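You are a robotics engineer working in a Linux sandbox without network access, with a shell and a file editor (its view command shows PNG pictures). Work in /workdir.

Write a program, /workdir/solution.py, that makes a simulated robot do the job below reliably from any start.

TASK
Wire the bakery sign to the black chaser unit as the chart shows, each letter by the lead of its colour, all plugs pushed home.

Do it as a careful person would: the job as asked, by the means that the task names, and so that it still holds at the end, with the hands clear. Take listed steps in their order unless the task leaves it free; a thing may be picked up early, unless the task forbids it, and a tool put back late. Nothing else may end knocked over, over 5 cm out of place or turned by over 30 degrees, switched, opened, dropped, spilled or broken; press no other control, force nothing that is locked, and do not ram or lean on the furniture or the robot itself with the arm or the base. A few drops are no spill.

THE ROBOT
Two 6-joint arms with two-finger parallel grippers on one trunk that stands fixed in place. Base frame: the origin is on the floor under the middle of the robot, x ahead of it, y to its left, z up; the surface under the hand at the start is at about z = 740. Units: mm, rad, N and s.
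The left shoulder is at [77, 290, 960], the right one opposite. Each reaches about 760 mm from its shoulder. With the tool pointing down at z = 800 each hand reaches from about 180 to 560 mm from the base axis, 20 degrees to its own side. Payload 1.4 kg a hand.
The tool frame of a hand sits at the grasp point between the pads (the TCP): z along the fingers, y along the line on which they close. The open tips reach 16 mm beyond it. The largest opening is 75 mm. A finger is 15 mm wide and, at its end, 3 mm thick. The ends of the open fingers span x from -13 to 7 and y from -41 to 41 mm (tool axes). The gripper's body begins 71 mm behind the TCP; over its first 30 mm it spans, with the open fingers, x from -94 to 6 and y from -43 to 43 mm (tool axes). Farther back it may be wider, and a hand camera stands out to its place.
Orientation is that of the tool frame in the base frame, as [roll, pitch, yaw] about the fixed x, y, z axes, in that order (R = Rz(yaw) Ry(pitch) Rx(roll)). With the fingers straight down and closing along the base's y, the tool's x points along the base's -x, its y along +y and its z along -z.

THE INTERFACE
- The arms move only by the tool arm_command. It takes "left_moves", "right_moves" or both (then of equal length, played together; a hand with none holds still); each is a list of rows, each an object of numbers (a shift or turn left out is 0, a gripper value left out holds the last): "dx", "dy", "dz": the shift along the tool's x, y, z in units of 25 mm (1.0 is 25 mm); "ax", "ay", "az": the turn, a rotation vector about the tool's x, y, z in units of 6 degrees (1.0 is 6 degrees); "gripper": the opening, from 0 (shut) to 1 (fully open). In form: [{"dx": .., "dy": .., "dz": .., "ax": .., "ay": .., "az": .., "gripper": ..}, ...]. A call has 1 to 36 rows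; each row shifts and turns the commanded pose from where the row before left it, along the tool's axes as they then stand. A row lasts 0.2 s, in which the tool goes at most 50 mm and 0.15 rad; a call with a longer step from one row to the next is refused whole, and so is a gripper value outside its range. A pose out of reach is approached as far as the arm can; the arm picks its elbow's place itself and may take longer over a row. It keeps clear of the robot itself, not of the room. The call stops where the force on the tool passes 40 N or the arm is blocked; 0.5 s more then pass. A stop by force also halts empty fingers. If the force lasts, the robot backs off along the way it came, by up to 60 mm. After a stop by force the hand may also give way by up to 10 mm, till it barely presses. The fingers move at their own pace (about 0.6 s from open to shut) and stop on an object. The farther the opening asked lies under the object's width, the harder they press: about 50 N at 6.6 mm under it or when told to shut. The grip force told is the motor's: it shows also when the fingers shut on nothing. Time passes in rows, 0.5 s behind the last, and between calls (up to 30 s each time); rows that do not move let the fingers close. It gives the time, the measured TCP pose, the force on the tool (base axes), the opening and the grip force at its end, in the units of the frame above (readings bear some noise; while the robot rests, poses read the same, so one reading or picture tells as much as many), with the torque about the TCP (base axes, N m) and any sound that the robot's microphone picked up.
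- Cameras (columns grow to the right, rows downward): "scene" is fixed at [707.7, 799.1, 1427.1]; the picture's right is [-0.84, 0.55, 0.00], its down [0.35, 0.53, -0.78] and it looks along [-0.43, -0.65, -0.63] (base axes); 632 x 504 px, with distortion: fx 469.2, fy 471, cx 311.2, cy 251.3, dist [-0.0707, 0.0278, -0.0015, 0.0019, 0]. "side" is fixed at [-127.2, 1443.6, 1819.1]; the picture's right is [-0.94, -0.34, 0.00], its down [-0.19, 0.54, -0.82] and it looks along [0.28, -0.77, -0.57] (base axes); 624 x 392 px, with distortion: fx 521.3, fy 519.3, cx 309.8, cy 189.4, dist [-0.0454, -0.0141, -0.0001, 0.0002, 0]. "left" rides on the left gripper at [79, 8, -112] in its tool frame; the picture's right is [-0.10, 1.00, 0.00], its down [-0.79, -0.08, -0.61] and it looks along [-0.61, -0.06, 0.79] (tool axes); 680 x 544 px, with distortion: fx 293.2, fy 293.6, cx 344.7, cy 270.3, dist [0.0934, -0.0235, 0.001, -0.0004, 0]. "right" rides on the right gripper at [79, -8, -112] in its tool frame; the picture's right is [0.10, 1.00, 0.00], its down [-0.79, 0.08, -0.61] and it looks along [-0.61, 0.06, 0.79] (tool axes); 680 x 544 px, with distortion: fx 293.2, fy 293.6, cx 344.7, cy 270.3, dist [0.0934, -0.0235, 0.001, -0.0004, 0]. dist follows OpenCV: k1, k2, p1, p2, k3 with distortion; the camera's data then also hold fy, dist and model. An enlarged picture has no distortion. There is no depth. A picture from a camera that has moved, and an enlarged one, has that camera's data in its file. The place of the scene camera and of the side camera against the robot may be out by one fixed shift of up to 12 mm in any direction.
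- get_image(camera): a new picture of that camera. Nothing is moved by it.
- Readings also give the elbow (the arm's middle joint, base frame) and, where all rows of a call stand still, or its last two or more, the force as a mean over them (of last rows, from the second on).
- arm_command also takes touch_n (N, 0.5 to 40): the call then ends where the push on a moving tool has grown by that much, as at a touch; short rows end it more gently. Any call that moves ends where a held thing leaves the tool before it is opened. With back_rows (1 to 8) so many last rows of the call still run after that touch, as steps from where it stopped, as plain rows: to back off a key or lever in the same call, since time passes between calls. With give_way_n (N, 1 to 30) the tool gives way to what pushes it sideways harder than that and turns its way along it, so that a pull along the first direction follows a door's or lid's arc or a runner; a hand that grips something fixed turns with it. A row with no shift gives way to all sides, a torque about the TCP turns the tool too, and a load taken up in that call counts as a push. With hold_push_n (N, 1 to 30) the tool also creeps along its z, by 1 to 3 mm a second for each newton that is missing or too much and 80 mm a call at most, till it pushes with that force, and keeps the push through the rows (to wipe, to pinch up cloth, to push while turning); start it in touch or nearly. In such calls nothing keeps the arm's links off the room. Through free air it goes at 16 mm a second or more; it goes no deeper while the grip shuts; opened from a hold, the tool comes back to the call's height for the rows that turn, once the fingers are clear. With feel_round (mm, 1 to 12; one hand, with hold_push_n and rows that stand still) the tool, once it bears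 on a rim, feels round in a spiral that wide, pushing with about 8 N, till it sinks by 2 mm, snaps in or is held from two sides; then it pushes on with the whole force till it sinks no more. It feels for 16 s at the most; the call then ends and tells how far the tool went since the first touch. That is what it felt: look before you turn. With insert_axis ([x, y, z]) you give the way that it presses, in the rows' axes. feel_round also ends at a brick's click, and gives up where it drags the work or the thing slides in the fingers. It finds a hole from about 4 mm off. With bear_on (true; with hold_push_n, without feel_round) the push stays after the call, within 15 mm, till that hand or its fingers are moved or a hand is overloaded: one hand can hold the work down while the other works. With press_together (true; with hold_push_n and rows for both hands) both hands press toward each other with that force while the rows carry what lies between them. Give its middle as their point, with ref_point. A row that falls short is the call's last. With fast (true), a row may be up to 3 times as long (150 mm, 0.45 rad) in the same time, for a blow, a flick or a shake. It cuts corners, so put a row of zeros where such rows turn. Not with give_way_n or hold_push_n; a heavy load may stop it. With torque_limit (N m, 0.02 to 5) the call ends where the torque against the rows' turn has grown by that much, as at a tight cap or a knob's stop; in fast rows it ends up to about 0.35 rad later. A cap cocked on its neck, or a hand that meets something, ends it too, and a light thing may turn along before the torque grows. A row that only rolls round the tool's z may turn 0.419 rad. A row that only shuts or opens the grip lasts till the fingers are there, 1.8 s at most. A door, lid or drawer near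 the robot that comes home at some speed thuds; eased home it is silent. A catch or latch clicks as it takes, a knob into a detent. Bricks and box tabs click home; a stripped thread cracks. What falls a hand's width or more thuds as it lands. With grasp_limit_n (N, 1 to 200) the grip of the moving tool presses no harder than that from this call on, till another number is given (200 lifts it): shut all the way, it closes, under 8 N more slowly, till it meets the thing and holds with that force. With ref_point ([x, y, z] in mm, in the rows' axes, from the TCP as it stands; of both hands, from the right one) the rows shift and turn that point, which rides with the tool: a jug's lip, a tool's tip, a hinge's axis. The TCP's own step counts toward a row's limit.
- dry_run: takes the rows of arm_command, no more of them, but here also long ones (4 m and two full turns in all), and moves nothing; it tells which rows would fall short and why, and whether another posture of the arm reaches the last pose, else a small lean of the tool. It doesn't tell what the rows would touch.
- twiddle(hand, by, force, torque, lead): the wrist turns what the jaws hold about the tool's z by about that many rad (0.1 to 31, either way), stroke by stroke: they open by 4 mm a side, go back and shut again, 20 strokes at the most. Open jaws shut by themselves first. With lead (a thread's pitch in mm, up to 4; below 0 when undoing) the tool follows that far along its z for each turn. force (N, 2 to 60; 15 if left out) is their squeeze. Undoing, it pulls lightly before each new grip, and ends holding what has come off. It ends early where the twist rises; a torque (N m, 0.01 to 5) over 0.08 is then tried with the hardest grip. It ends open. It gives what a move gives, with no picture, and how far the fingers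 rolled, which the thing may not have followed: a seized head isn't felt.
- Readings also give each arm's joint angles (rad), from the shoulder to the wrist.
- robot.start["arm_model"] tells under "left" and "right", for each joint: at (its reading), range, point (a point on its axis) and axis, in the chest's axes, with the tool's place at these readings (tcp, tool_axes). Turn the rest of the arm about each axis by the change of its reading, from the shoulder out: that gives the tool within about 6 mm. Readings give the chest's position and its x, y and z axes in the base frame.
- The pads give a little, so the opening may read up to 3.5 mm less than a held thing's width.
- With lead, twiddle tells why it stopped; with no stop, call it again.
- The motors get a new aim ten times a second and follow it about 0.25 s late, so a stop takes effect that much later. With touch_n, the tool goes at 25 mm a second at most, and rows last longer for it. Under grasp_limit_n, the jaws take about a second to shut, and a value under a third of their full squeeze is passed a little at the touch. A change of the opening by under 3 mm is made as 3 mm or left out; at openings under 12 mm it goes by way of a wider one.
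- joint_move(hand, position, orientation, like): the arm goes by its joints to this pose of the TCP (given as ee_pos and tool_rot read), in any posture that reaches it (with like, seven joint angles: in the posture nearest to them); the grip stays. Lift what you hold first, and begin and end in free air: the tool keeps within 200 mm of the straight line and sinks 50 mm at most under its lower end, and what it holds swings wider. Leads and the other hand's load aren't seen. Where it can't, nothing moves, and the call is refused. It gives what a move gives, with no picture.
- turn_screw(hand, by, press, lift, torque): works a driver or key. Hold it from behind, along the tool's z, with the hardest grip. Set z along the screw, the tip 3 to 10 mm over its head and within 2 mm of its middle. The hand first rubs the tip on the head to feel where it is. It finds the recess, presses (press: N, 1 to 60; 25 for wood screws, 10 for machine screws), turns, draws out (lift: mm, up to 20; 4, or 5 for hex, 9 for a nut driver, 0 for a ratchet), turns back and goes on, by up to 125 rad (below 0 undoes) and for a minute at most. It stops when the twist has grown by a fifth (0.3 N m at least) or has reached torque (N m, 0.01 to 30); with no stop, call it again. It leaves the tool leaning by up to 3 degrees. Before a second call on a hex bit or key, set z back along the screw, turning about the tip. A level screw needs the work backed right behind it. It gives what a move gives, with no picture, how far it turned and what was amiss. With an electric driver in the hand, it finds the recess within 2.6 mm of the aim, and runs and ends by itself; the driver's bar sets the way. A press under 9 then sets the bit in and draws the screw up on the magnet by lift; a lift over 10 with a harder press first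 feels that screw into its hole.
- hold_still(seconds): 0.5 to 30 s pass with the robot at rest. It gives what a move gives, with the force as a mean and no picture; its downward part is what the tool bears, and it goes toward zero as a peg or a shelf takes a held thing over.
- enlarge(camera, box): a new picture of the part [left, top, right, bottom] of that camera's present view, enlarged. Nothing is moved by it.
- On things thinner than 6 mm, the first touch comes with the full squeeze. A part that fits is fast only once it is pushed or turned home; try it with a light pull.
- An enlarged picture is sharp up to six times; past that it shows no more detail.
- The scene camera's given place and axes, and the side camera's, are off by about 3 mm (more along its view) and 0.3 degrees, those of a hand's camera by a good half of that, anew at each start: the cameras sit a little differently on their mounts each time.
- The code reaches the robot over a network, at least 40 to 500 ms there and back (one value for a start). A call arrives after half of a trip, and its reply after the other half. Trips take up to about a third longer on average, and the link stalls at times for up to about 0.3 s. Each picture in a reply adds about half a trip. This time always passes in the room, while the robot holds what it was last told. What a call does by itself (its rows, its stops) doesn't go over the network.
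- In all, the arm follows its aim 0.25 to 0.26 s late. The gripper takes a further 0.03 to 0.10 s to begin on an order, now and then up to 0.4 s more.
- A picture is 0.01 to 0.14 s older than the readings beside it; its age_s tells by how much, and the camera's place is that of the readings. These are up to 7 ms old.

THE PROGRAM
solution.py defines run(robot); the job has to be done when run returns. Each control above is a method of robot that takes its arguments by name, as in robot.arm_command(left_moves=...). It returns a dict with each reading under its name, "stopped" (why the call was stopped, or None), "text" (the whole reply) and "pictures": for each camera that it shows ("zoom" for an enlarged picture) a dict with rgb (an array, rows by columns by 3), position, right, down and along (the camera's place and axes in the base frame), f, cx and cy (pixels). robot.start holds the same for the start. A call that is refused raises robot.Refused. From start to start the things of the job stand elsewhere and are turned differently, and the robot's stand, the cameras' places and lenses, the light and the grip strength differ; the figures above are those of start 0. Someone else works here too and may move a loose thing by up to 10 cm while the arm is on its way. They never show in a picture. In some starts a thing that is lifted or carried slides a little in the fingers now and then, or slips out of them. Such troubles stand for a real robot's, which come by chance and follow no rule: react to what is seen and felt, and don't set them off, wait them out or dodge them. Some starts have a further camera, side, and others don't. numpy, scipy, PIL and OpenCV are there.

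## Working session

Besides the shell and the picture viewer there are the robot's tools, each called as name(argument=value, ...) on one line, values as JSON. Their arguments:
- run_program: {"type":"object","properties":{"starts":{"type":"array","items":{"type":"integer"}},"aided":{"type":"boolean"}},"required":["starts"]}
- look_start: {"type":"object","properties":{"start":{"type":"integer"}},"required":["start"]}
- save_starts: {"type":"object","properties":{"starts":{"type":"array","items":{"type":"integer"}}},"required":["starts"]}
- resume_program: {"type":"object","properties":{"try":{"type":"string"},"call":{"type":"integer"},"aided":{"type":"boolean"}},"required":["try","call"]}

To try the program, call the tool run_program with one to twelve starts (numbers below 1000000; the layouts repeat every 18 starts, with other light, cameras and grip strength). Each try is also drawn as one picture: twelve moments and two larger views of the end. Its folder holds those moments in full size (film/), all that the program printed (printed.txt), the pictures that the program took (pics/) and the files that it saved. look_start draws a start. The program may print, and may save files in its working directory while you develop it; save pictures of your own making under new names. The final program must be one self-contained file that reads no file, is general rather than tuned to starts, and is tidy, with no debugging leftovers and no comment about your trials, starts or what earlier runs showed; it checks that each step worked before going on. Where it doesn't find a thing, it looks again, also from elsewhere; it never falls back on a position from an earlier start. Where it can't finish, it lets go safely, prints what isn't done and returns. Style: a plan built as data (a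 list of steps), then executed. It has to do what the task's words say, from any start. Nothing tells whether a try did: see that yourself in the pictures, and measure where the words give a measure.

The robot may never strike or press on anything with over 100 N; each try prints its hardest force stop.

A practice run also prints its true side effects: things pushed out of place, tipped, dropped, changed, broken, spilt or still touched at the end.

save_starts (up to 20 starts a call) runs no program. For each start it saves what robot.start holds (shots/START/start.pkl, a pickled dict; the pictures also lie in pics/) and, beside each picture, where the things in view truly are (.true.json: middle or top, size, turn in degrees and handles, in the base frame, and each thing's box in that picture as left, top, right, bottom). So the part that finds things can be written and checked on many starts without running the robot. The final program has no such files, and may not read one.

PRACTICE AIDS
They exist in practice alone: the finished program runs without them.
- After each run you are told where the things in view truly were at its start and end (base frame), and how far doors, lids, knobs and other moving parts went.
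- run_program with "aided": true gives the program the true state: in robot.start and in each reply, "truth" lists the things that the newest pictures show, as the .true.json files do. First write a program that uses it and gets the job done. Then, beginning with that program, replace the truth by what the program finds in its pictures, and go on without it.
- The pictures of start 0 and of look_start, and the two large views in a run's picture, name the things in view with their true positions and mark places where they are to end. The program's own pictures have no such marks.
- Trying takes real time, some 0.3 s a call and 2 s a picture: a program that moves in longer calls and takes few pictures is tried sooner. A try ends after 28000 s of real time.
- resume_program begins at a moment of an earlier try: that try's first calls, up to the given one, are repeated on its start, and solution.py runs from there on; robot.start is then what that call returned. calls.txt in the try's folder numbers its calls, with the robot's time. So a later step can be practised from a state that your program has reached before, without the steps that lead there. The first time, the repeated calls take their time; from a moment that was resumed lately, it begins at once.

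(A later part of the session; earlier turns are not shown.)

```bash
cd /workdir; grep -A175 "orange lead into letter" runs/042_start204/log.txt | grep -v "stopped in row" | cut -c1-150 | awk '/shove (16|19|21|22):/ {next} {print}' | head -105
```

```text
 445 ===== plug the orange lead into letter Y t=856
 447 survey right orange [('0.96', 'rig [  32.1 -177.6  -29.6] h -93')] None
 447 take left Take(way=1, tilt=22, roll=0, back=4.6, opening=30, skew=0)
 450 close look 0.94 q 1.00 rig [  30.4 -183.5  -25. ] h -90 moved [-1.7 -5.9  4.6]
 454 shut 12.50 off [ 1.3 -1.8  1. ]
 457 in hand 0.47 c [-4.5 -0.  13.5] g -67.6 tip [-25.8  -0.   22.3] guess c [-7.   0.  11.4] g -67.7
 459 insert left sign spin 0
 465 face: last 8.8 light 8.9 pressed 11.1 [ 7.8 -0.7] [11.1 10.7 -0.3] [-3.1 -3.7  0.5]
 468 peck [ 0. -1.] landed [ 0.4 -0.9] gain 0.5 [11.6  2.9 -1.3]
 471 peck [-0.8 -1.8] landed [1.2 0.7] gain 0.8 [11.9  3.4  0.4]
 474 peck [-0.8 -2. ] landed [ 0.9 -9.6] gain 0.9 [12.   3.3 -9.3]
 477 peck [-0.8 -2. ] landed [-0.6 -1.1] gain 0.5 [11.6  2.4 -2. ]
 480 peck [ 0.2 -2.8] landed [-1.1 -0.5] gain 0.6 [11.7  1.   0. ]
 483 peck [ 0.2 -2.8] landed [0.2 1.2] gain 0.8 [12.   2.8 -1.2]
 486 peck [ 0.2 -2.8] landed [-0.6  1.4] gain 0.6 [11.7  1.3  2.1]
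 489 peck [ 0.2 -2.8] landed [ 0.5 -1.2] gain 0.9 [12.   3.   1.4]
 492 peck [ 0. -3.] landed [ 0.1 -3.1] gain 0.7 [11.8  2.8 -2.5]
 495 peck [-1.8 -2.5] landed [-0.8 -5.5] gain 0.7 [11.8  2.1 -9.1]
 498 peck [-1.8 -2.5] landed [-0.7 -6.2] gain 0.6 [11.7  1.5 -6.4]
 501 peck [-1.8 -2.5] landed [-0.9 -1.3] gain 0.9 [12.   1.3 -1.4]
 504 peck [ 2. -2.] landed [-0.9  1.8] gain 0.9 [12.   1.5  2.9]
 507 peck [ 2. -2.] landed [0.2 0.5] gain 0.5 [11.6  2.2  0.6]
 511 in hand 0.48 c [-3.4 -1.4 13.9] g -50.2 tip [-21.1  -1.5  28.6] guess c [-7.   0.  11.4] g -67.7
 513 insert left sign spin 0
 519 face: last 8.1 light 9.0 pressed 11.3 [8.9 0.2] [11.3 12.8  1.5] [-14.    6.7   1.7]
 522 peck [ 0. -1.] landed [ 2.  -3.5] gain 0.4 [11.7  4.2 -4.5]
 525 peck [ 0. -1.] landed [ 1.8 -3.5] gain 0.5 [11.9  4.  -5.2]
 528 peck [ 0. -1.] landed [-0.   0.5] gain 0.5 [11.8  2.3 -2.5]
 531 peck [ 0.  -1.5] landed [0.2 2. ] gain 0.8 [12.1  3.3 -0.1]
 534 peck [ 0.  -1.5] landed [-0.9 -2. ] gain 0.8 [12.1  0.8 -1.4]
 537 peck [ 0.8 -1.2] landed [-0.5 -0.3] gain 0.6 [11.9  2.2  1.1]
 540 peck [ 1.  -1.2] landed [-0.3  4.9] gain 0.6 [11.9  2.3  5.1]
 543 peck [ 1.  -1.2] landed [1.6 6.7] gain 2.7 [14.1  4.1  8.9]
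 544    shove 13: depth 3.4 [12.3  2.3  7.5] 12.20
 549    shove 23: depth 3.8 [12.7  2.1  8.1] 12.20
 554 in hand 0.47 c [-4.6 -1.1 15. ] g -49.8 tip [-22.2  -1.3  29.9] guess c [-7.   0.  11.4] g -67.7
 556 insert left sign spin 0
 562 face: last 8.8 light 9.2 pressed 12.1 [7.  0.7] [12.1  8.4  2.9] [-12.    4.4   0.5]
 565 peck [ 0. -1.] landed [ 0.6 -1.7] gain -0.0 [12.1  2.5 -0.3]
 568 peck [-0.2  0. ] landed [-0.2  5.5] gain 2.3 [14.4  4.   9.3]
 569    shove 13: depth 3.8 [13.   2.2  8.4] 12.20
 574    shove 23: depth 2.8 [12.   2.1  8.7] 12.20
 577 peck [-0.2  0. ] landed [2.3 7.4] gain 2.8 [14.9  4.3  9.8]
 578    shove 13: depth 3.7 [12.9  2.8  8.6] 12.20
 583    shove 23: depth 3.1 [12.4  2.4  8.9] 12.20
 586 peck [-0.2  0. ] landed [1.9 7.4] gain 2.5 [14.6  4.7  9. ]
 587    shove 13: depth 3.6 [12.8  2.8  8.1] 12.20
 592    shove 23: depth 3.2 [12.4  2.4  8.8] 12.20
 595 peck [-0.2  0. ] landed [1.9 6.9] gain 2.9 [15.   4.2  9.2]
 596    shove 13: depth 3.9 [13.1  2.6  7.4] 12.20
 601    shove 23: depth 2.9 [12.1  2.7  9. ] 12.20
 604 peck [-0.2  0. ] landed [1.8 6.5] gain 2.8 [14.9  4.2  8. ]
 605    shove 13: depth 3.7 [12.9  2.4  7.3] 12.20
 610    shove 23: depth 3.1 [12.3  2.1  8.9] 12.20
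 613 peck [-0.2  0. ] landed [1.1 5.9] gain 2.7 [14.8  3.4  8.5]
 614    shove 13: depth 3.7 [12.9  2.1  6.5] 12.20
 619    shove 23: depth 3.1 [12.3  2.8  8. ] 12.20
 622 peck [-0.2  0. ] landed [0.4 5.6] gain 2.2 [14.3  3.7  7.1]
 623    shove 13: depth 3.9 [13.1  1.1  6.5] 12.20
 628    shove 23: depth 3.2 [12.4  2.   8.4] 12.20
 631 peck [-0.2  0. ] landed [0.3 5.2] gain 2.5 [14.6  3.2  7.2]
 632    shove 13: depth 4.0 [13.2  0.9  5.7] 12.20
 637    shove 23: depth 2.8 [12.   2.2  8.4] 12.20
 640 peck [-0.2  0. ] landed [-0.3  4.6] gain 2.1 [14.2  2.8  6.6]
 641    shove 13: depth 3.9 [13.1  0.6  5.5] 12.20
 649 TROUBLE the plug does not go in
 656 survey right orange [('0.92', 'rig [  95.  -227.3  -29.6] h -48')] None
 656 take right Take(way=1, tilt=22, roll=0, back=4.6, opening=30, skew=0)
 659 close look 0.96 q 1.00 rig [  93.6 -225.2  -27.7] h -48 moved [-1.4  2.1  1.9]
 663 shut 16.70 off [-0.4 -0.7  0.1]
 668 shut 16.30 off [-1.  -0.  -1.3]
 669 TROUBLE the fingers did not close on the plug
 671 survey right orange [('0.93', 'rig [  94.7 -227.1  -29.6] h -48')] None
 671 shift right Take(way=1, tilt=15, roll=0, back=5, opening=26, skew=0) to rig [  56.4 -255.   -29.6] h -48 (0, -18, 18)
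 673 close look 0.93 q 1.00 rig [  93.4 -225.1  -27.8] h -48 moved [-1.4  2.   1.8]
 677 shut 16.70 off [-1.8 -0.4 -1. ]
 683 shut 12.50 off [ 0.8 -1.8 -0.2]
 691 survey right orange [('0.94', 'rig [  52.  -250.2  -29.6] h -72'), ('0.52', 'rig [  41.8 -135.2  -29.6] h 102')] None
 691 take right Take(way=1, tilt=22, roll=0, back=4.6, opening=30, skew=0)
 693 close look 0.98 q 1.00 rig [  51.3 -248.6  -27.3] h -70 moved [-0.7  1.6  2.3]
 698 shut 16.00 off [-0.1 -0.4 -0.2]
 703 shut 12.50 off [-0.8 -0.2 -1.6]
 706 in hand 0.72 c [-7.7  0.4 18.1] g -68.6 tip [-29.1   0.4  26.5] guess c [-7.6  0.  15.2] g -68.3
 708 insert right sign spin 0
 713 face: last 0.8 light 1.2 pressed 3.2 [7.  1.2] [3.2 5.2 2.1] [-12.   -2.2   1. ]
 716 peck [ 0.  -0.5] landed [-1.  -1.8] gain 2.3 [ 5.5 -1.1 -0. ]
 717    shove 13: depth 4.9 [ 6.1 -0.2 -1.1] 12.20
 718    [heard: snap]
 721 ===== check the plugs t=1553
 725 standing chaser green 0 marks 6 0.99 out 0.2 [ 0.  -0.6]
 727 standing chaser red 0 marks 6 0.94 out 0.4 [0.6 0.6]
 729 standing chaser yellow 0 marks 6 1.00 out 0.5 [0. 0.]
 732 standing chaser blue 0 marks 6 0.99 out 1.1 [0. 0.]
 734 standing chaser white 0 marks 6 0.78 out 1.1 [0.6 0. ]
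 738 standing chaser orange 0 marks 6 1.00 out 0.2 [0. 0.]
 742 standing sign green 0 marks 0 1.00 out -2.0 [0. 0.]
 744 standing sign red 0 marks 0 1.00 out -1.9 [0. 0.]
 746 standing sign yellow 0 marks 0 1.00 out -1.2 [0. 0.]
 749 standing sign blue 0 marks 0 1.00 out -2.1 [0. 0.]
 753 standing sign white 0 marks 0 0.84 out 0.1 [1.5 0. ]
 755 standing sign orange 0 marks 0 0.94 out -2.0 [ 0.  -1.5]
 755 ===== take the hands away t=1590
 756  yC:.17 yS:..13 bC:.13 bS:.16 wC:..13 wS:..16 rC:.17 rS:.19 gC:.25 gS:.16 oC:.17 oS:......................23!..23!.23!.23!.23!.23!.23!.23!.23!.21
```

View /workdir/runs/042_start204/film.png

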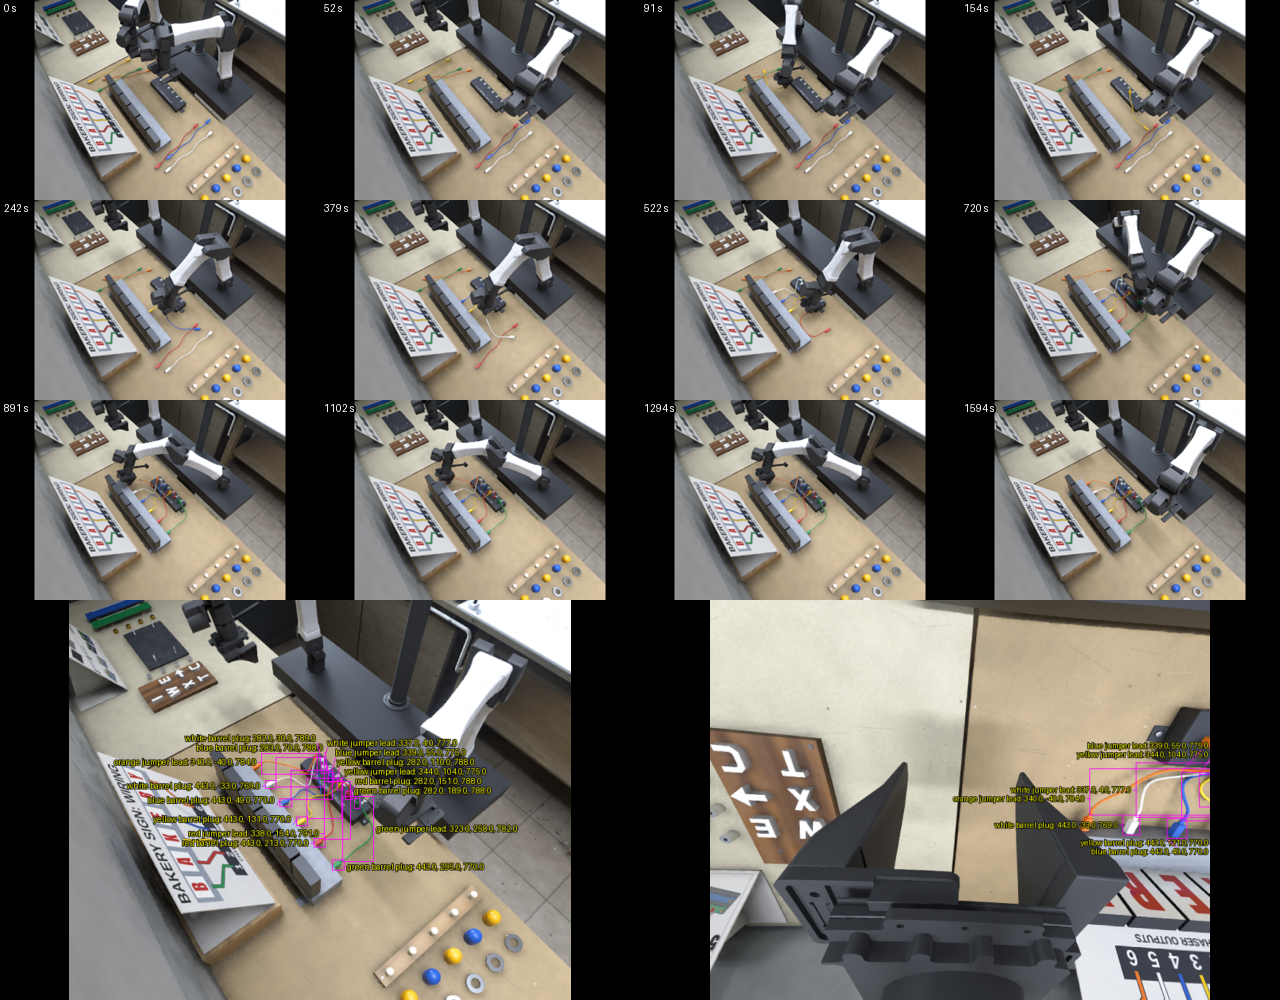

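```bash
cd /workdir && wc -l src/*.py && cat build.sh && cat src/60_job.py
```

```text
  142 src/10_base.py
  118 src/20_marks.py
  328 src/30_arm.py
  274 src/40_plug.py
   59 src/45_chart.py
   82 src/50_room.py
  127 src/55_pin.py
  234 src/60_job.py
  421 src/70_wire.py
  139 src/80_run.py
 1924 total
#!/bin/bash
# build.sh [experiment.py]; without an argument: the final program (lines marked #dev are left out)
cd /workdir
cat src/*.py > core.py
if [ -n "$1" ]; then cat core.py dev.py "$1" > solution.py; else grep -v '#dev$' core.py > solution.py; fi
python3 -m py_compile solution.py


# ---------------------------------------------------------------- handling the leads

# A way of taking a lying plug: its pin toward the camera (way -1) or away from it (way 1), the hand's tilt and roll,
# how far behind the plug's middle the pads come, how far they are open, and by how much they turn the plug as they shut.
Take = namedtuple("Take", "way tilt roll back opening skew", defaults=[0])
TAKES = {"chaser": [Take(-1, tilt, 0, 10.5, opening) for opening in (30, 24)
                    for tilt in (-10, -5, -15, -20, 0, -25, -30, 5)],
         "sign": [Take(1, tilt, roll, 4.6, opening) for opening in (30, 24)
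                  for roll in (0, -8, 8, -15, 15) for tilt in (22, 26, 30, 18)]}
SKEWS = {"chaser": (0, -12, 12), "sign": (0, -12, 12, -24, 24)}
ANY_TAKE = [Take(way, tilt, roll, back, opening, skew)
            for back, opening, tilts in ((5, 26, (15, 30, 0, 45, -15, -30)), (12, 22, (15, 30, 0, 45, -15, -30)),
                                         (18, 20, (0, 12, -12, 25, -25)), (32, 16, (0, 12, -12, 25, -25, 40)))
            for skew in (0, -15, 15) for roll in (0, -15, 15) for tilt in tilts for way in (1, -1)]
BODY_WIDTHS, BODY_DIAGONAL = (10.5, 14), 17.5
HOLD_ANGLES = np.arange(-100, 86, 2.5)


class Hands(Cell):
    """Moves the hands about the rig, and finds, takes and sets down plugs."""

    def __init__(self, robot):
        super().__init__(robot)
        self.plugged = set()
        self.litter = np.zeros((0, 3))
        self.hold = None
        self.votes = np.zeros(len(HOLD_ANGLES))
        self.widths = (0, 0)

    @property
    def floor(self):
        return self.rig[2, 3] - CHASER_TOP

    def local(self, points):
        return apply(inv(self.rig), points)

    def boxes(self):
        """The fixtures and the plugs that are in, in the rig's frame."""
        return np.array(list(FIXTURES) + [lead.socket(end) + PLUG_BOXES[end] for end, lead in self.plugged])

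    def gap(self, pose, points):
        """How far points that ride with a pose keep from the rig."""
        return least_gap(apply(inv(self.rig) @ pose, points), self.boxes())

    def lead_gap(self, points):
        """How far points of the rig's frame keep, as seen from above, from the leads that are in at both ends."""
        runs = [line([lead.socket("chaser"), lead.socket("sign") - 30 * X]) for end, lead in self.plugged if end == "sign"]
        return min((np.linalg.norm((run[:, None] - points)[..., :2], axis=2).min() for run in runs), default=99.0)

    def fits(self, arm, pose, width=13, push=(0, 0, 0), gap=1.5):
        if self.gap(pose, hand_points(width)) < gap:
            return False
        joints = posture(arm, pose, push)
        return joints is not None and self.gap(pose, wrist_points(arm, joints)) > WRIST_RADIUS + gap

    def in_sight(self, eye, points):
        return ~hidden_by(self.local(points), self.local(eye), self.boxes() + [[-2], [2]]) \
            & ~hidden_by(points, eye, [CHEST_PLATE + [[-6], [6]]])

    def bearing(self, arm, point):
        """The yaw at which an arm reaches straight out to a point of the rig."""
        return heading(self.rig[:3, :3].T @ (apply(self.rig, point) - arm.base))

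    def nearest_first(self, point):
        return sorted(self.arms.values(), key=lambda arm: np.linalg.norm(point - arm.base))

    def raised(self, arm, pose, height):
        """The pose lifted to a height over the rig; leant outward, and then eased toward home, as far as the reach calls for."""
        lifted = moved(pose, Z * max(0.0, self.rig[2, 3] + height - pose[2, 3]))
        for share in np.linspace(0, 1, 11):
            eased = frame(between(lifted, arm.home, share ** 3)[:3, 3], between(lifted, arm.home, share)[:3, :3])
            across = unit(np.cross(eased[:3, 3] - arm.base, Z))
            for lean in list(range(0, 73, 6)) + [-6, -12, -18]:
                leant = about(eased[:3, 3], across * np.radians(lean)) @ eased
                if posture(arm, leant) is not None:
                    return leant
        return arm.home

    def aloft(self, arm, point, tilt=20):
        """A pose over a point of the rig, with the hand reaching straight out."""
        return self.raised(arm, self.at_rig(point, self.bearing(arm, point), tilt), -99)

    def travel(self, arm, target, height=CRUISE, **options):
        """Up, across and down to a pose."""
        first, last = self.raised(arm, arm.pose, height), self.raised(arm, target, height)
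        joints = (posture(arm, first) + posture(arm, last)) / 2
        middle = frame((first[:3, 3] + last[:3, 3]) / 2, arm.chain(joints)[0][:3, :3])
        vias = [middle] if apart(first, last)[1] > 60 and posture(arm, middle) is not None else []
        self.go(arm, first, *vias, last, target, **options)

    def rest(self, arm):
        if apart(arm.pose, arm.home)[0] > 20:
            self.travel(arm, arm.home, step=45, grip=75)

    def make_way(self, arm):
        for other in self.arms.values():
            if other is not arm:
                self.rest(other)

    # ------------------------------------------------------------ finding a plug

    def look_from(self, place):
        """A picture from above a place of the rig, by the nearer hand."""
        point = np.r_[place, 185.0]
        arm = self.nearest_first(apply(self.rig, point))[0]
        point[0] = max(point[0], arm.home[0, 3] - 20 - self.rig[0, 3])
        pose = self.raised(arm, self.at_rig(point, self.bearing(arm, point) / 3, -6), 0)
        if apart(arm.pose, pose)[0] > 20:
            self.make_way(arm)
            self.travel(arm, pose, step=45, grip=75)
        view = self.look(arm)
        self.sight(view)
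        return view

    def likely_plugs(self, view, colour):
        return lying_plugs(view, colour, self.floor + BODY[2], lambda points: self.in_sight(view.pose[:3, 3], points))

    def survey(self, place, colour, wanted):
        """The loose plugs of a colour that are seen from above a place, of those that are wanted."""
        view = self.look_from(place)
        litter = clutter(view, self.floor + 2)
        self.litter = litter[self.in_sight(view.pose[:3, 3], litter)]
        found = [(score, plug) for score, plug in self.likely_plugs(view, colour)
                 if score > 0.45 and wanted(plug) and self.in_sight(view.pose[:3, 3], plug[:3, 3])
                 and view.shows(apply(plug, np.outer([-26, 26], X))).all()]
        log('survey', view.arm.name, colour, [('%.2f' % s, pd(self, p)) for s, p in found], truth_rig(self, colour))  #dev
        for score, plug in found[:4]:
            plug = plug if score > 0.9 else self.close_look(view.arm, colour, plug, 0.8)
            if plug is not None:
                yield plug

    def room_at(self, plug):
        """How far the nearest cable keeps from a plug's place."""
        points = apply(inv(plug), self.litter)[:, :2]
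        return np.hypot(points[:, 0] - np.clip(points[:, 0], -25, 20), points[:, 1]).min(initial=99.0)

    def close_look(self, arm, colour, plug, least, swing=180):
        """A lying plug's pose from an enlarged picture, or None if it isn't there or is turned by more than swing."""
        view = self.look_at(arm, plug, 22)
        tinted = tint(view, colour)
        score, pose = match_lying(view, tinted, plug[:3, 3], heading(plug[:3, 0]) + np.arange(-swing, swing + 1, 10), 16)
        quality, pose = resting_plug(view, tinted, pose, self.floor)
        log('close look %.2f q %.2f' % (score, quality), pd(self, pose), 'moved', pose[:3, 3] - plug[:3, 3])  #dev
        return lying(pose[:3, 3], heading(pose[:3, 0])) if score + 1.5 * max(0.0, quality - 0.7) > least else None

    # ------------------------------------------------------------ taking a plug and setting it down

    def grasp(self, plug, take, rise=1.0):
        """The hand's pose for a lying plug, with the fingertips so far above the bench."""
        plug = plug @ about(X * -take.back, Z * np.radians(take.skew))
        middle, axis = plug[:3, 3], plug[:3, 0]
        rolled = about(middle, axis * np.radians(take.roll))
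        pose = rolled @ hand_pose(middle, heading(take.way * axis), take.tilt)
        lowest = apply(pose, fingers(take.opening))[:, 2].min()
        pose = moved(pose, rolled[:3, 2] * (self.floor + rise - lowest) / rolled[2, 2])
        return moved(pose, -axis * ((apply(pose, PAD) - middle) @ axis + take.back))

    def can_take(self, arm, plug, take):
        pose = self.grasp(plug, take)
        above = moved(pose, Z * 30)
        return not hidden_by(apply(plug, X * PIN_END), apply(above, arm.eye[:3, 3]), [CHEST_PLATE + [[-10], [10]]]) \
            and self.fits(arm, pose, take.opening) and posture(arm, above) is not None

    def roomy(self, plug, takes):
        """The takes for which a hand has room at a lying plug; those that leave little come last."""
        gaps = np.array([self.gap(self.grasp(plug, take), hand_points(take.opening)) for take in takes])
        return [takes[i] for i in np.argsort(-np.minimum(gaps, 5), kind="stable") if gaps[i] > 1.5]

    def pick(self, arm, colour, plug, take):
        """Takes a lying plug and lifts it a little."""
        self.make_way(arm)
        self.travel(arm, moved(self.grasp(plug, take), Z * 30), step=35, grip=take.opening)
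        seen = self.close_look(arm, colour, plug, 0.65, 60)
        if seen is None or apart(seen, plug)[1] > 35:
            raise Trouble("the plug is not where it was")
        by_body = take.back < BODY[0]
        self.widths = BODY_WIDTHS if by_body else (2, 14)
        rise = 1.0 if by_body else -1.0
        for _ in range(2):
            pose = self.grasp(seen, take, rise) @ frame(-Y * arm.middle)
            self.go(arm, moved(pose, Z * 12), step=10)
            self.go(arm, moved(pose, Z * 2), step=6)
            self.settle(arm, pose, within=1.2, degrees=2, tries=2)
            self.grip(arm, 0, grasp_limit_n=12)
            log('shut', arm.width, 'off', arm.pose[:3, 3] - pose[:3, 3])  #dev
            if self.widths[0] + 0.5 < arm.width < self.widths[1]:
                break
            rise += 3.5 if arm.width > self.widths[1] else -2.5
            self.grip(arm, take.opening)
        else:
            raise Trouble("the fingers did not close on the plug")
        if by_body:
            self.grip(arm, 0, grasp_limit_n=200)
        self.hold = as_held(inv(arm.pose) @ seen)
        self.votes[:] = 0
        self.go(arm, moved(pose, Z * 25), step=12)
        self.check_grip(arm)

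    def check_grip(self, arm):
        if not self.widths[0] < arm.width < self.widths[1]:
            self.hold = None
            raise Trouble("the plug has left the fingers")

    def measure(self, arm, colour, spread=0):
        """Finds the held plug in an enlarged picture. Its angle may be off by spread; earlier pictures have a say in it."""
        self.check_grip(arm)
        view = self.look_at(arm, arm.pose @ self.hold, 18)
        tried = np.abs(HOLD_ANGLES - held_angle(self.hold)) < spread
        angles = HOLD_ANGLES[tried] if spread else [held_angle(self.hold)]
        fits = held_plugs(view, colour, arm.pose, self.hold, angles, 9)
        if spread:
            self.votes *= 0.7
            self.votes[tried] += gaussian_filter1d([score for score, _ in fits], 0.6)
        score, hold = fits[self.votes[tried].argmax() if spread else 0]
        log('in hand %.2f' % score, hd(hold), 'tip', apply(hold, X * PIN_END), 'guess', hd(self.hold))  #dev
        if score > 0.55:
            self.hold = hold
        if score > 0.75:
            arm.middle += 0.5 * (hold[1, 3] - arm.middle)

    def let_go(self, arm):
        self.grip(arm, 24)
        self.hold = None
        self.go(arm, self.within_reach(arm, moved(arm.pose, Z * 45)), step=12)

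    def set_down(self, arm, pose, height=50):
        """Carries the held plug to a pose of the hand, lowered till the plug or the fingers meet the bench, and lets go."""
        points = np.vstack([fingers(24), apply(self.hold, np.vstack([CORNERS * BODY, X * PIN_END]))])
        pose = moved(pose, Z * (self.floor + 1 - apply(pose, points)[:, 2].min()))
        self.travel(arm, moved(pose, Z * 12), height, step=20)
        self.go(arm, pose, step=5)
        self.let_go(arm)
```

```bash
cd /workdir && cat src/70_wire.py
```

```text
# ---------------------------------------------------------------- plugging a lead in

WALL = FIXTURES[0, 1, 0]
PIVOT_SITE = 112.0
PIVOT_REST = 24.0
# The free plug of a hanging lead is so far ahead of the hand, and meets the bench with the hand at this height.
HANG_AHEAD, HANG_HEIGHT = 57.0, 212.0
# Laid across the arm's way, the cable springs and pushes that plug toward the sign.
DRIFT = 35.0
USUAL_HOLDS = {"chaser": held(-4, 20, PIVOT_REST), "sign": held(-7, 15, -68)}
# How far out a plug may look and count as home, and how far aside its socket may lie in a picture.
FLUSH = {"chaser": 1.5, "sign": 1.9}
LEEWAY = {"chaser": 0.6, "sign": 1.5}


class Job(Hands):
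    """Plugs the leads in."""

    def __init__(self, robot):
        super().__init__(robot)
        self.sides = {}
        self.laid = {}
        self.spins = {}
        self.begun = set()
        self.relaid = set()

    # ------------------------------------------------------------ turning a plug in the fingers

    def pivot_path(self, arm, lead, hold, tilt):
        """Poses that roll the plug against the chaser's wall until the fingers meet that wall at a tilt."""
        y = lead.socket("chaser")[1] if ("sign", lead) in self.plugged else PIVOT_SITE * arm.side
        length = np.linalg.norm((apply(hold, X * PIN_END) - PAD)[[0, 2]])
        first = np.clip(held_angle(hold) - 55, tilt, 32)
        poses = []
        for share in np.linspace(0, 1, 5):
            slope = np.radians(np.interp(share, (0, 1), (min(90 - held_angle(hold) + first, 60), 78)))
            height = np.interp(share, (0, 1), (5 - CHASER_TOP, 3 - length)) + length * np.sin(slope)
            point = [WALL + 2 + length * np.cos(slope), y, height]
            poses.append(self.at_rig(point, 0, np.interp(share, (0, 1), (first, tilt))) @ frame(-PAD))
        return poses

    def pivot_tilt(self, arm, lead):
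        """The least tilt at the wall after which an arm can bring a plug to its socket in the chaser, or None."""
        for tilt in (0, 5, 10, 15):
            path = self.pivot_path(arm, lead, held(5.5, 12, 80), tilt)
            holds = [held(-4, 20, tilt + PIVOT_REST + off) for off in (-4, 2)]
            if all(posture(arm, pose) is not None for pose in (path[0], moved(path[-1], 12 * self.rig[:3, 0]))) \
                    and all(self.spin_for(arm, "chaser", lead, hold) is not None for hold in holds):
                return tilt
        return None

    def pivot(self, arm, lead):
        """Turns the held plug until its pin points nearly along the fingers."""
        forward, tilt = self.rig[:3, 0], self.pivot_tilt(arm, lead)
        x, y, _ = self.local(arm.pose[:3, 3])
        start = moved(self.pivot_path(arm, lead, self.hold, tilt)[0], 25 * forward + 15 * Z)
        self.go(arm, self.raised(arm, arm.pose, CRUISE), step=25)
        if ("sign", lead) not in self.plugged:
            self.go(arm, self.aloft(arm, np.array([min(x, 30), y, 250])), step=25)
        self.check_grip(arm)
        self.go(arm, self.raised(arm, start, 70), start, step=20)
        self.measure(arm, lead.colour)
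        path = self.pivot_path(arm, lead, self.hold, tilt)
        self.go(arm, moved(path[0], 12 * forward), step=10)
        self.go(arm, moved(path[0], 2 * forward), step=5)
        for _ in range(2):
            self.grip(arm, 0, grasp_limit_n=1)
        self.go(arm, *path, step=3, swing=0.06, push=-np.outer([0.5, 1.5, 2, 2.5, 3], forward), point=PAD)
        log('pivoted', self.local(apply(arm.pose, PAD)), arm.width)  #dev
        self.grip(arm, 0, grasp_limit_n=200)
        away = self.raised(arm, moved(path[-1], 28 * forward + 18 * Z), -99)
        self.go(arm, moved(path[-1], 12 * forward), away, step=8)
        usual = tilt + PIVOT_REST
        self.hold = about(PAD, Y * np.radians(usual - held_angle(self.hold))) @ self.hold
        self.votes = -np.interp(HOLD_ANGLES - usual, (-6, -5, 0, 20, 60), (1, 0.01, 0, 0.04, 0.25))
        self.measure(arm, lead.colour, 60)
        if held_angle(self.hold) > 52 or self.spin_for(arm, "chaser", lead, self.hold) is None:
            raise Trouble("the plug does not turn in the fingers")

    # ------------------------------------------------------------ laying out a lead's free end

    def berths(self, end, lead, directions=()):
        """Places on the bench, clear of the rig, where a lead's plug for one end may lie."""
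        if end == "chaser":
            spots = [(np.array([x, y, 0]), 180) for x in range(-80, 121, 40) for y in range(-400, 401, 40)]
        else:
            spots = [(lead.socket("chaser") + reach * toward(angle), angle)
                     for reach in (125, 145, 165, 190, 215) for angle in range(-180, 180, 10)]
        for place, angle in spots:
            if ("sign", lead) in self.plugged and np.linalg.norm(place - lead.socket("sign")) > 230:
                continue
            for direction in (angle, *directions):
                berth = self.rig @ lying(place + Z * (BODY[2] - CHASER_TOP), direction)
                if abs(wrapped(direction - angle)) < 65 and self.gap(berth, SPINE) > 22 \
                        and box_gap(self.local(apply(berth, SPINE)), BENCH).max() < 0:
                    yield berth

    def crowding(self, berth):
        """A cost for how near a lying plug is to the rig and to the leads that are in."""
        return -min(self.gap(berth, SPINE), 50) - min(self.lead_gap(self.local(apply(berth, SPINE))), 60)

    def hanging(self, arm, place, height, tilt):
        """The hand's pose with which the free plug of a hanging lead is over a place."""
        yaw = self.bearing(arm, place)
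        return self.at_rig(place * [1, 1, 0] - HANG_AHEAD * toward(yaw) + Z * height, yaw, tilt)

    def landing(self, arm, lead):
        """Where an arm can lay a lead's free plug so that it can be taken for the sign, and its tilt for that, or None."""
        socket = lead.socket("chaser")
        done = {lead.colour} | {other.colour for _, other in self.plugged}
        strewn = {side for colour, side in self.sides.items() if colour not in done}
        choices = []
        for berth in self.berths("sign", lead):
            place = self.local(berth[:3, 3])
            reach = (place - socket) * [1, 1, 0]
            free = self.lead_gap(line([socket + 0.3 * reach, place]))
            drifted = moved(berth, self.rig[:3, 0] * DRIFT * (place[1] * arm.side < 0))
            if np.linalg.norm(reach) < 140 or place[0] < 25 or free < 15 or self.gap(drifted, SPINE) < 10:
                continue
            for tilt in (25, 35, 48):
                if posture(arm, self.hanging(arm, place, HANG_HEIGHT + 25, tilt)) is not None:
                    cost = (abs(np.linalg.norm(reach) - 190) / 4 + abs(abs(heading(reach)) - 65) / 3 + tilt / 5
                            + 8 * (reach[1] * socket[1] < 0) + (np.sign(place[1]) in strewn) * max(0.0, abs(place[1]) - 200) / 2)
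                    choices.append((cost + self.crowding(drifted) - min(free, 35), place, tilt, berth))
                    break
        for _, place, tilt, berth in sorted(choices, key=lambda choice: choice[0]):
            if self.option("sign", lead, berth, self.arms.values()):
                return place, tilt
        return None

    def lay_out(self, arm, lead):
        """Lifts the lead till it hangs, lands its free plug, and draws it out toward the chaser's socket."""
        socket = lead.socket("chaser")
        place, tilt = self.landing(arm, lead) or (socket + 110 * toward(60 * np.sign(socket[1])), 48)
        log('landing', place, tilt)  #dev
        self.laid[lead] = place
        top = self.aloft(arm, np.array([40, 150 * arm.side, 300]), tilt)
        touch = self.raised(arm, self.hanging(arm, place, HANG_HEIGHT - 4, tilt), 0)
        self.go(arm, self.raised(arm, arm.pose, CRUISE), top, step=25)
        self.go(arm, self.raised(arm, touch, 290), step=16)
        self.check_grip(arm)
        mouth = self.mouth("chaser", lead, self.spin_for(arm, "chaser", lead, self.hold))
        over = self.raised(arm, mouth @ frame(X * -PIN_END) @ inv(self.hold), 100)
        away = self.rig[:3, :3] @ unit((socket - place) * [1, 1, 0])
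        sinking = [frame(touch[:3, 3] + out * away - down * Z, between(touch, over, down / 150)[:3, :3])
                   for out, down in ((40, 40), (85, 80))]
        self.go(arm, touch, *(self.raised(arm, pose, 0) for pose in sinking), over, step=12)

    # ------------------------------------------------------------ putting a held plug into its socket

    def mouth(self, end, lead, spin=0.0):
        """A socket's mouth, with x pointing in; spin is the hand's yaw over the chaser and its roll at the sign."""
        if end == "chaser":
            return self.rig @ frame(lead.socket(end), turn(Z * np.radians(spin)) @ np.array([-Z, Y, X]).T)
        return self.rig @ frame(lead.socket(end), turn(X * np.radians(spin)))

    def spin_for(self, arm, end, lead, hold):
        """The spin of a way into a socket that the arm can manage with this hold, or None."""
        if end == "chaser":
            spins = self.bearing(arm, lead.socket(end)) + np.array([0, -15, 15, -30, 30, -45, -60]) * arm.side
        else:
            spins = np.array([0, -12, -24, 12]) * arm.side
        for spin in np.r_[self.spins.get((arm, end, lead), []), spins]:
            mouth = self.mouth(end, lead, spin)
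            home, outside = (mouth @ frame(X * -gap) @ inv(hold) for gap in (BODY[0], PIN_END + 20))
            if self.fits(arm, home, push=mouth[:3, 0] * SHOVES[end][3][0], gap=0.5) and self.fits(arm, outside):
                return spin
        return None

    def insert(self, arm, end, lead, by_ear):
        """Feels for the socket with the pin and pushes the plug in. Tells whether it got there, by the snap or by the depth."""
        spin = self.spin_for(arm, end, lead, self.hold)
        if spin is None:
            raise Trouble("the %s arm has no way to the socket" % arm.name)
        pin = Pin(self, arm, end, self.mouth(end, lead, spin))
        way = line(self.local([arm.pose[:3, 3], pin.at(-20)[:3, 3]]))
        clear = self.lead_gap(way) > 30 and way[0, 0] > 0
        self.travel(arm, pin.at(-20, pin.beside), height=100 if end == "chaser" else 30 if clear else 150, step=20)
        self.sight(self.look(arm))
        pin.mouth = self.mouth(end, lead, spin)
        log('insert', arm.name, end, 'spin %.0f' % spin)  #dev
        self.begun.add((end, lead))
        self.spins[arm, end, lead] = spin
        inside = False
        try:
            inside = pin.seek() and (pin.snapped or not by_ear)
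        finally:
            if not inside and self.hold is not None:
                pin.back_off()
        if inside:
            self.leave(pin, end, lead)
        return inside

    def leave(self, pin, end, lead):
        """Lets go of a plug that is home."""
        self.plugged.add((end, lead))
        self.begun.discard((end, lead))
        pin.ease()
        self.let_go(pin.arm)

    def seat(self, arm, end, lead, spread):
        """Brings a held plug, whose angle is known within a spread, home."""
        if end == "chaser" and ("sign", lead) not in self.plugged:
            self.lay_out(arm, lead)
        for attempt in range(3):
            self.measure(arm, lead.colour, 20 if attempt else spread)
            if self.insert(arm, end, lead, by_ear=attempt < 2):
                return
            self.stand_off(arm, end)
        self.begun.discard((end, lead))
        raise Trouble("the plug does not go in")

    # ------------------------------------------------------------ a plug at its socket

    def overlook(self, end, lead, aside):
        """Brings a camera to where it sees a socket from the side, and gives that camera's fitted view."""
        y = np.sign(lead.socket(end)[1])
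        place, tilt = ([-60, 40 * y + aside, 125], 24) if end == "chaser" else ([55, 110 * y + aside, 170], 10)
        pose = self.at_rig(place, 0, tilt)
        arms = self.nearest_first(apply(self.rig, lead.socket(end)))
        arm = next((arm for arm in arms if posture(arm, pose) is not None), arms[0])
        pose = self.raised(arm, pose, 0)
        if apart(arm.pose, pose)[0] > 15:
            self.make_way(arm)
            self.travel(arm, pose, 160, step=40, grip=75)
        view = self.look(arm)
        self.sight(view)
        return view

    def standing(self, end, lead):
        """How far (mm) the plug at a socket stands out of it, or None if no plug of the lead is there."""
        steps = np.array(list(product(np.arange(-12, 3.1, 0.5), (-1, 0, 1), (-1, 0, 1)))) * [1, LEEWAY[end], LEEWAY[end]]
        plugs = [self.mouth(end, lead, spin) @ frame(X * -BODY[0]) for spin in range(0, 90, 15)]
        fits = []
        for aside in (0, -60, 60):
            view = self.overlook(end, lead, aside)
            zoom = self.look_at(view.arm, plugs[0], 14)
            zoom.pose = view.pose @ inv(view.told) @ zoom.told
            tinted = tint(zoom, lead.colour, shaded=end == "chaser")
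            scores = np.array([match_plug(zoom, tinted, plug, steps @ plug[:3, :3].T, 1.0, -BODY[0] - 1) for plug in plugs])
            scores = scores.max(0) - 0.025 * (steps[:, 1:] ** 2).sum(1)
            fits.append((scores.max(), -np.average(steps[:, 0], weights=np.exp(scores / 0.03))))
            log('standing', end, lead.colour, aside, 'marks', len(getattr(view, 'marks', ())), '%.2f out %.1f' % fits[-1], steps[scores.argmax(), 1:])  #dev
            if fits[-1][0] > 0.55 and fits[-1][1] < FLUSH[end]:
                return fits[-1][1]
        score, out = max(fits)
        return out if score > 0.45 else max(out, PIN - 2) if score > 0.25 else None

    def retake(self, end, lead, out):
        """Takes hold of a plug that stands so far out of its socket, and gives its pin."""
        hold = USUAL_HOLDS[end]
        for arm in self.nearest_first(apply(self.rig, lead.socket(end))):
            spin = self.spin_for(arm, end, lead, hold)
            if spin is not None:
                break
        else:
            raise Trouble("no hand has room at the plug")

        def pose(back):
            droop = 0.6 * out if end == "sign" else 0.0
            return moved(self.mouth(end, lead, spin) @ frame(X * -(BODY[0] + out)) @ inv(hold) @ frame(Z * -back), Z * -droop)

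        self.make_way(arm)
        self.travel(arm, self.within_reach(arm, pose(35)), 160, step=30, grip=28)
        self.sight(self.look(arm))
        self.go(arm, pose(12), pose(0), step=7)
        self.settle(arm, pose(0), within=1.2, degrees=2, tries=2)
        self.grip(arm, 0, grasp_limit_n=200)
        self.hold, self.widths, self.votes[:] = hold, (BODY_WIDTHS[0], BODY_DIAGONAL), 0
        self.check_grip(arm)
        pin = Pin(self, arm, end, self.mouth(end, lead, spin))
        pin.face = pin.tip[0] + out - PIN
        return pin

    def redo(self, pin, end, lead):
        """Draws a plug out of its socket and puts it in again."""
        pin.back_off()
        self.stand_off(pin.arm, end)
        self.measure(pin.arm, lead.colour, 20)
        self.seat(pin.arm, end, lead, 20)

    def mend(self, end, lead, out):
        """Sends home a plug that is in its socket. If it stands out it goes in afresh, as a cable may be under it."""
        pin = self.retake(end, lead, out)
        if out >= FLUSH[end]:
            return self.redo(pin, end, lead)
        pin.push_home(pin.tip[1:])
        return self.leave(pin, end, lead)

    def lay_anew(self, lead):
        """Takes a lead off the chaser and puts it back, so that its free plug is laid out afresh."""
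        STATS.append('(anew)')  #dev
        self.relaid.add(lead)
        self.plugged.remove(("chaser", lead))
        self.begun.add(("chaser", lead))
        self.redo(self.retake("chaser", lead, 0.0), "chaser", lead)

    def stand_off(self, arm, end):
        """Moves a held plug from its socket to where it shows against the bench."""
        pose = moved(arm.pose, self.rig[:3, :3] @ ([60, 0, 10] if end == "chaser" else [-20, 0, 0]))
        self.go(arm, self.within_reach(arm, pose), step=12)

    # ------------------------------------------------------------ one end of a lead

    def option(self, end, lead, plug, arms, skews=(0,)):
        """One of some arms and a way of taking a lying plug from which it can be brought to its socket, or None."""
        goal = plug[:3, 3] if end == "chaser" else apply(self.rig, lead.socket(end))
        takes = {}
        for arm, skew in sorted(product(arms, skews), key=lambda way: np.linalg.norm(goal - way[0].base) + 7 * abs(way[1])):
            if skew not in takes:
                takes[skew] = self.roomy(plug, [take._replace(skew=skew) for take in TAKES[end]
                                                if take.opening > 24 + abs(skew) / 5 or not skew])[:12]
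            for take in takes[skew]:
                hold = as_held(inv(self.grasp(plug, take)) @ plug)
                if self.can_take(arm, plug, take) and (end == "chaser" or self.spin_for(arm, end, lead, hold) is not None):
                    return arm, take
        return None

    def lookouts(self, end, lead):
        """Places from which to look for a lead's loose plug, the likeliest first."""
        first = [self.laid[lead][:2] - (25, 0)] if lead in self.laid else []
        if end == "chaser" and ("sign", lead) not in self.plugged:
            side = np.sign(first[0][1] or 1) if first else self.sides.get(lead.colour, 1)
            places = [(-45, 335), (20, 210), (-45, 430), (110, 380), (-45, 0), (-45, -335), (40, -210), (120, 0)]
            return first + [(x, out * side) for x, out in places]
        y = lead.socket("chaser")[1]
        return first + [(x, y + np.sign(y) * out) for x, out in ((60, 60), (0, 200), (60, -110), (-70, 0), (120, 190))]

    def find(self, end, lead):
        """The loose plugs of a lead, as they are found."""
        found = []
        fixed = [lead.socket(end) for end in ("chaser", "sign") if (end, lead) in self.plugged]

        def wanted(plug):
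            return all(apart(plug, other)[0] > 30 for other in found) \
                and all(np.linalg.norm(self.local(plug[:3, 3]) - socket) < 320 for socket in fixed)

        for place in self.lookouts(end, lead):
            for plug in self.survey(place, lead.colour, wanted):
                found.append(plug)
                yield plug
                if len(found) + len(fixed) == 2:
                    return

    def shift(self, end, lead, plugs, arms):
        """Moves a plug that can't be taken for its socket as it lies to a free place where it can."""
        for plug in plugs:
            takes = [(arm, take) for take in self.roomy(plug, ANY_TAKE)[:120] for arm in self.nearest_first(plug[:3, 3])]
            takes = list(islice(((arm, take) for arm, take in takes if self.can_take(arm, plug, take)), 4))

            def cost(berth):
                distance, angle = apart(berth, plug)
                return abs(distance - 50) / 3 + angle / 3 - min(self.room_at(berth), 25) + self.crowding(berth)

            directions = heading(self.rig[:3, :3].T @ plug[:3, 0]) + np.array([0, -30, 30, -70, 70, -120, 120])
            berths = sorted(self.berths(end, lead, directions) if takes else [], key=cost)[:200]
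            for twists, berth in product(((0, -18, 18), (0,)), berths):
                arm, take = next(((arm, take) for arm, take in takes if self.can_take(arm, berth, take)), (None, None))
                if take and all(self.option(end, lead, berth @ lying((0, 0, 0), twist), arms) for twist in twists):
                    log('shift', arm.name, take, 'to', pd(self, berth), twists)  #dev
                    STATS.append('s')  #dev
                    self.pick(arm, lead.colour, plug, take)
                    self.set_down(arm, self.grasp(berth, take))
                    self.laid[lead] = self.local(berth[:3, 3])
                    return
        raise Trouble("the plug lies where no hand can move it")

    def put_down(self, arm, end, lead):
        """Lays a held plug at the nearest free place."""
        def cost(berth):
            return np.linalg.norm((berth - arm.pose)[:2, 3]) / 4 + self.crowding(berth) - min(self.local(berth[:3, 3])[0], 40) / 2

        takes = [Take(-1, tilt, 0, 8, 30) if held_angle(self.hold) > 0 else Take(1, tilt + 35, 0, 8, 30) for tilt in (-10, 5)]
        for berth in sorted(self.berths(end, lead), key=cost):
            for take in takes:
                if self.can_take(arm, berth, take):
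                    self.set_down(arm, self.grasp(berth, take), CRUISE)
                    self.laid[lead] = self.local(berth[:3, 3])
                    return

    def arms_for(self, end, lead):
        """The arms that may take a lead's plug to one of its sockets."""
        arms = [arm for arm in self.arms.values() if end == "sign" or self.pivot_tilt(arm, lead) is not None]
        if end == "chaser" and ("sign", lead) not in self.plugged:
            return [arm for arm in arms if self.landing(arm, lead)] or arms
        return arms

    def folded(self, lead, plug):
        """Whether a free plug points back to the chaser, so that its cable would come between the fingers."""
        return unit((plug[:3, 3] - apply(self.rig, lead.socket("chaser")))[:2]) @ plug[:2, 0] < -0.35

    def plug_in(self, end, lead, move_first):
        """One go at a socket. It may end with the plug only moved to a better place."""
        out = self.standing(end, lead) if (end, lead) in self.begun else None
        if out is None or out >= PIN - 2:
            self.begun.discard((end, lead))
        if out is not None:
            return self.mend(end, lead, out)
        arms = self.arms_for(end, lead)
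        plugs, option = [], None
        for plug in self.find(end, lead):
            plugs.append(plug)
            option = self.option(end, lead, plug, arms, SKEWS[end])
            if option:
                break
        if not plugs:
            self.begun.add((end, lead))
            raise Trouble("no loose plug of this colour is to be seen")
        folded = end == "sign" and self.folded(lead, plugs[-1])
        if folded and lead not in self.relaid:
            return self.lay_anew(lead)
        if option is None or folded or move_first:
            return self.shift(end, lead, plugs[-1:] if option else sorted(plugs, key=lambda plug: plug[0, 3]), arms)
        arm, take = option
        log('take', arm.name, take)  #dev
        self.pick(arm, lead.colour, plugs[-1], take)
        if end == "chaser":
            self.pivot(arm, lead)
        return self.seat(arm, end, lead, 20 if end == "chaser" else 0)
```

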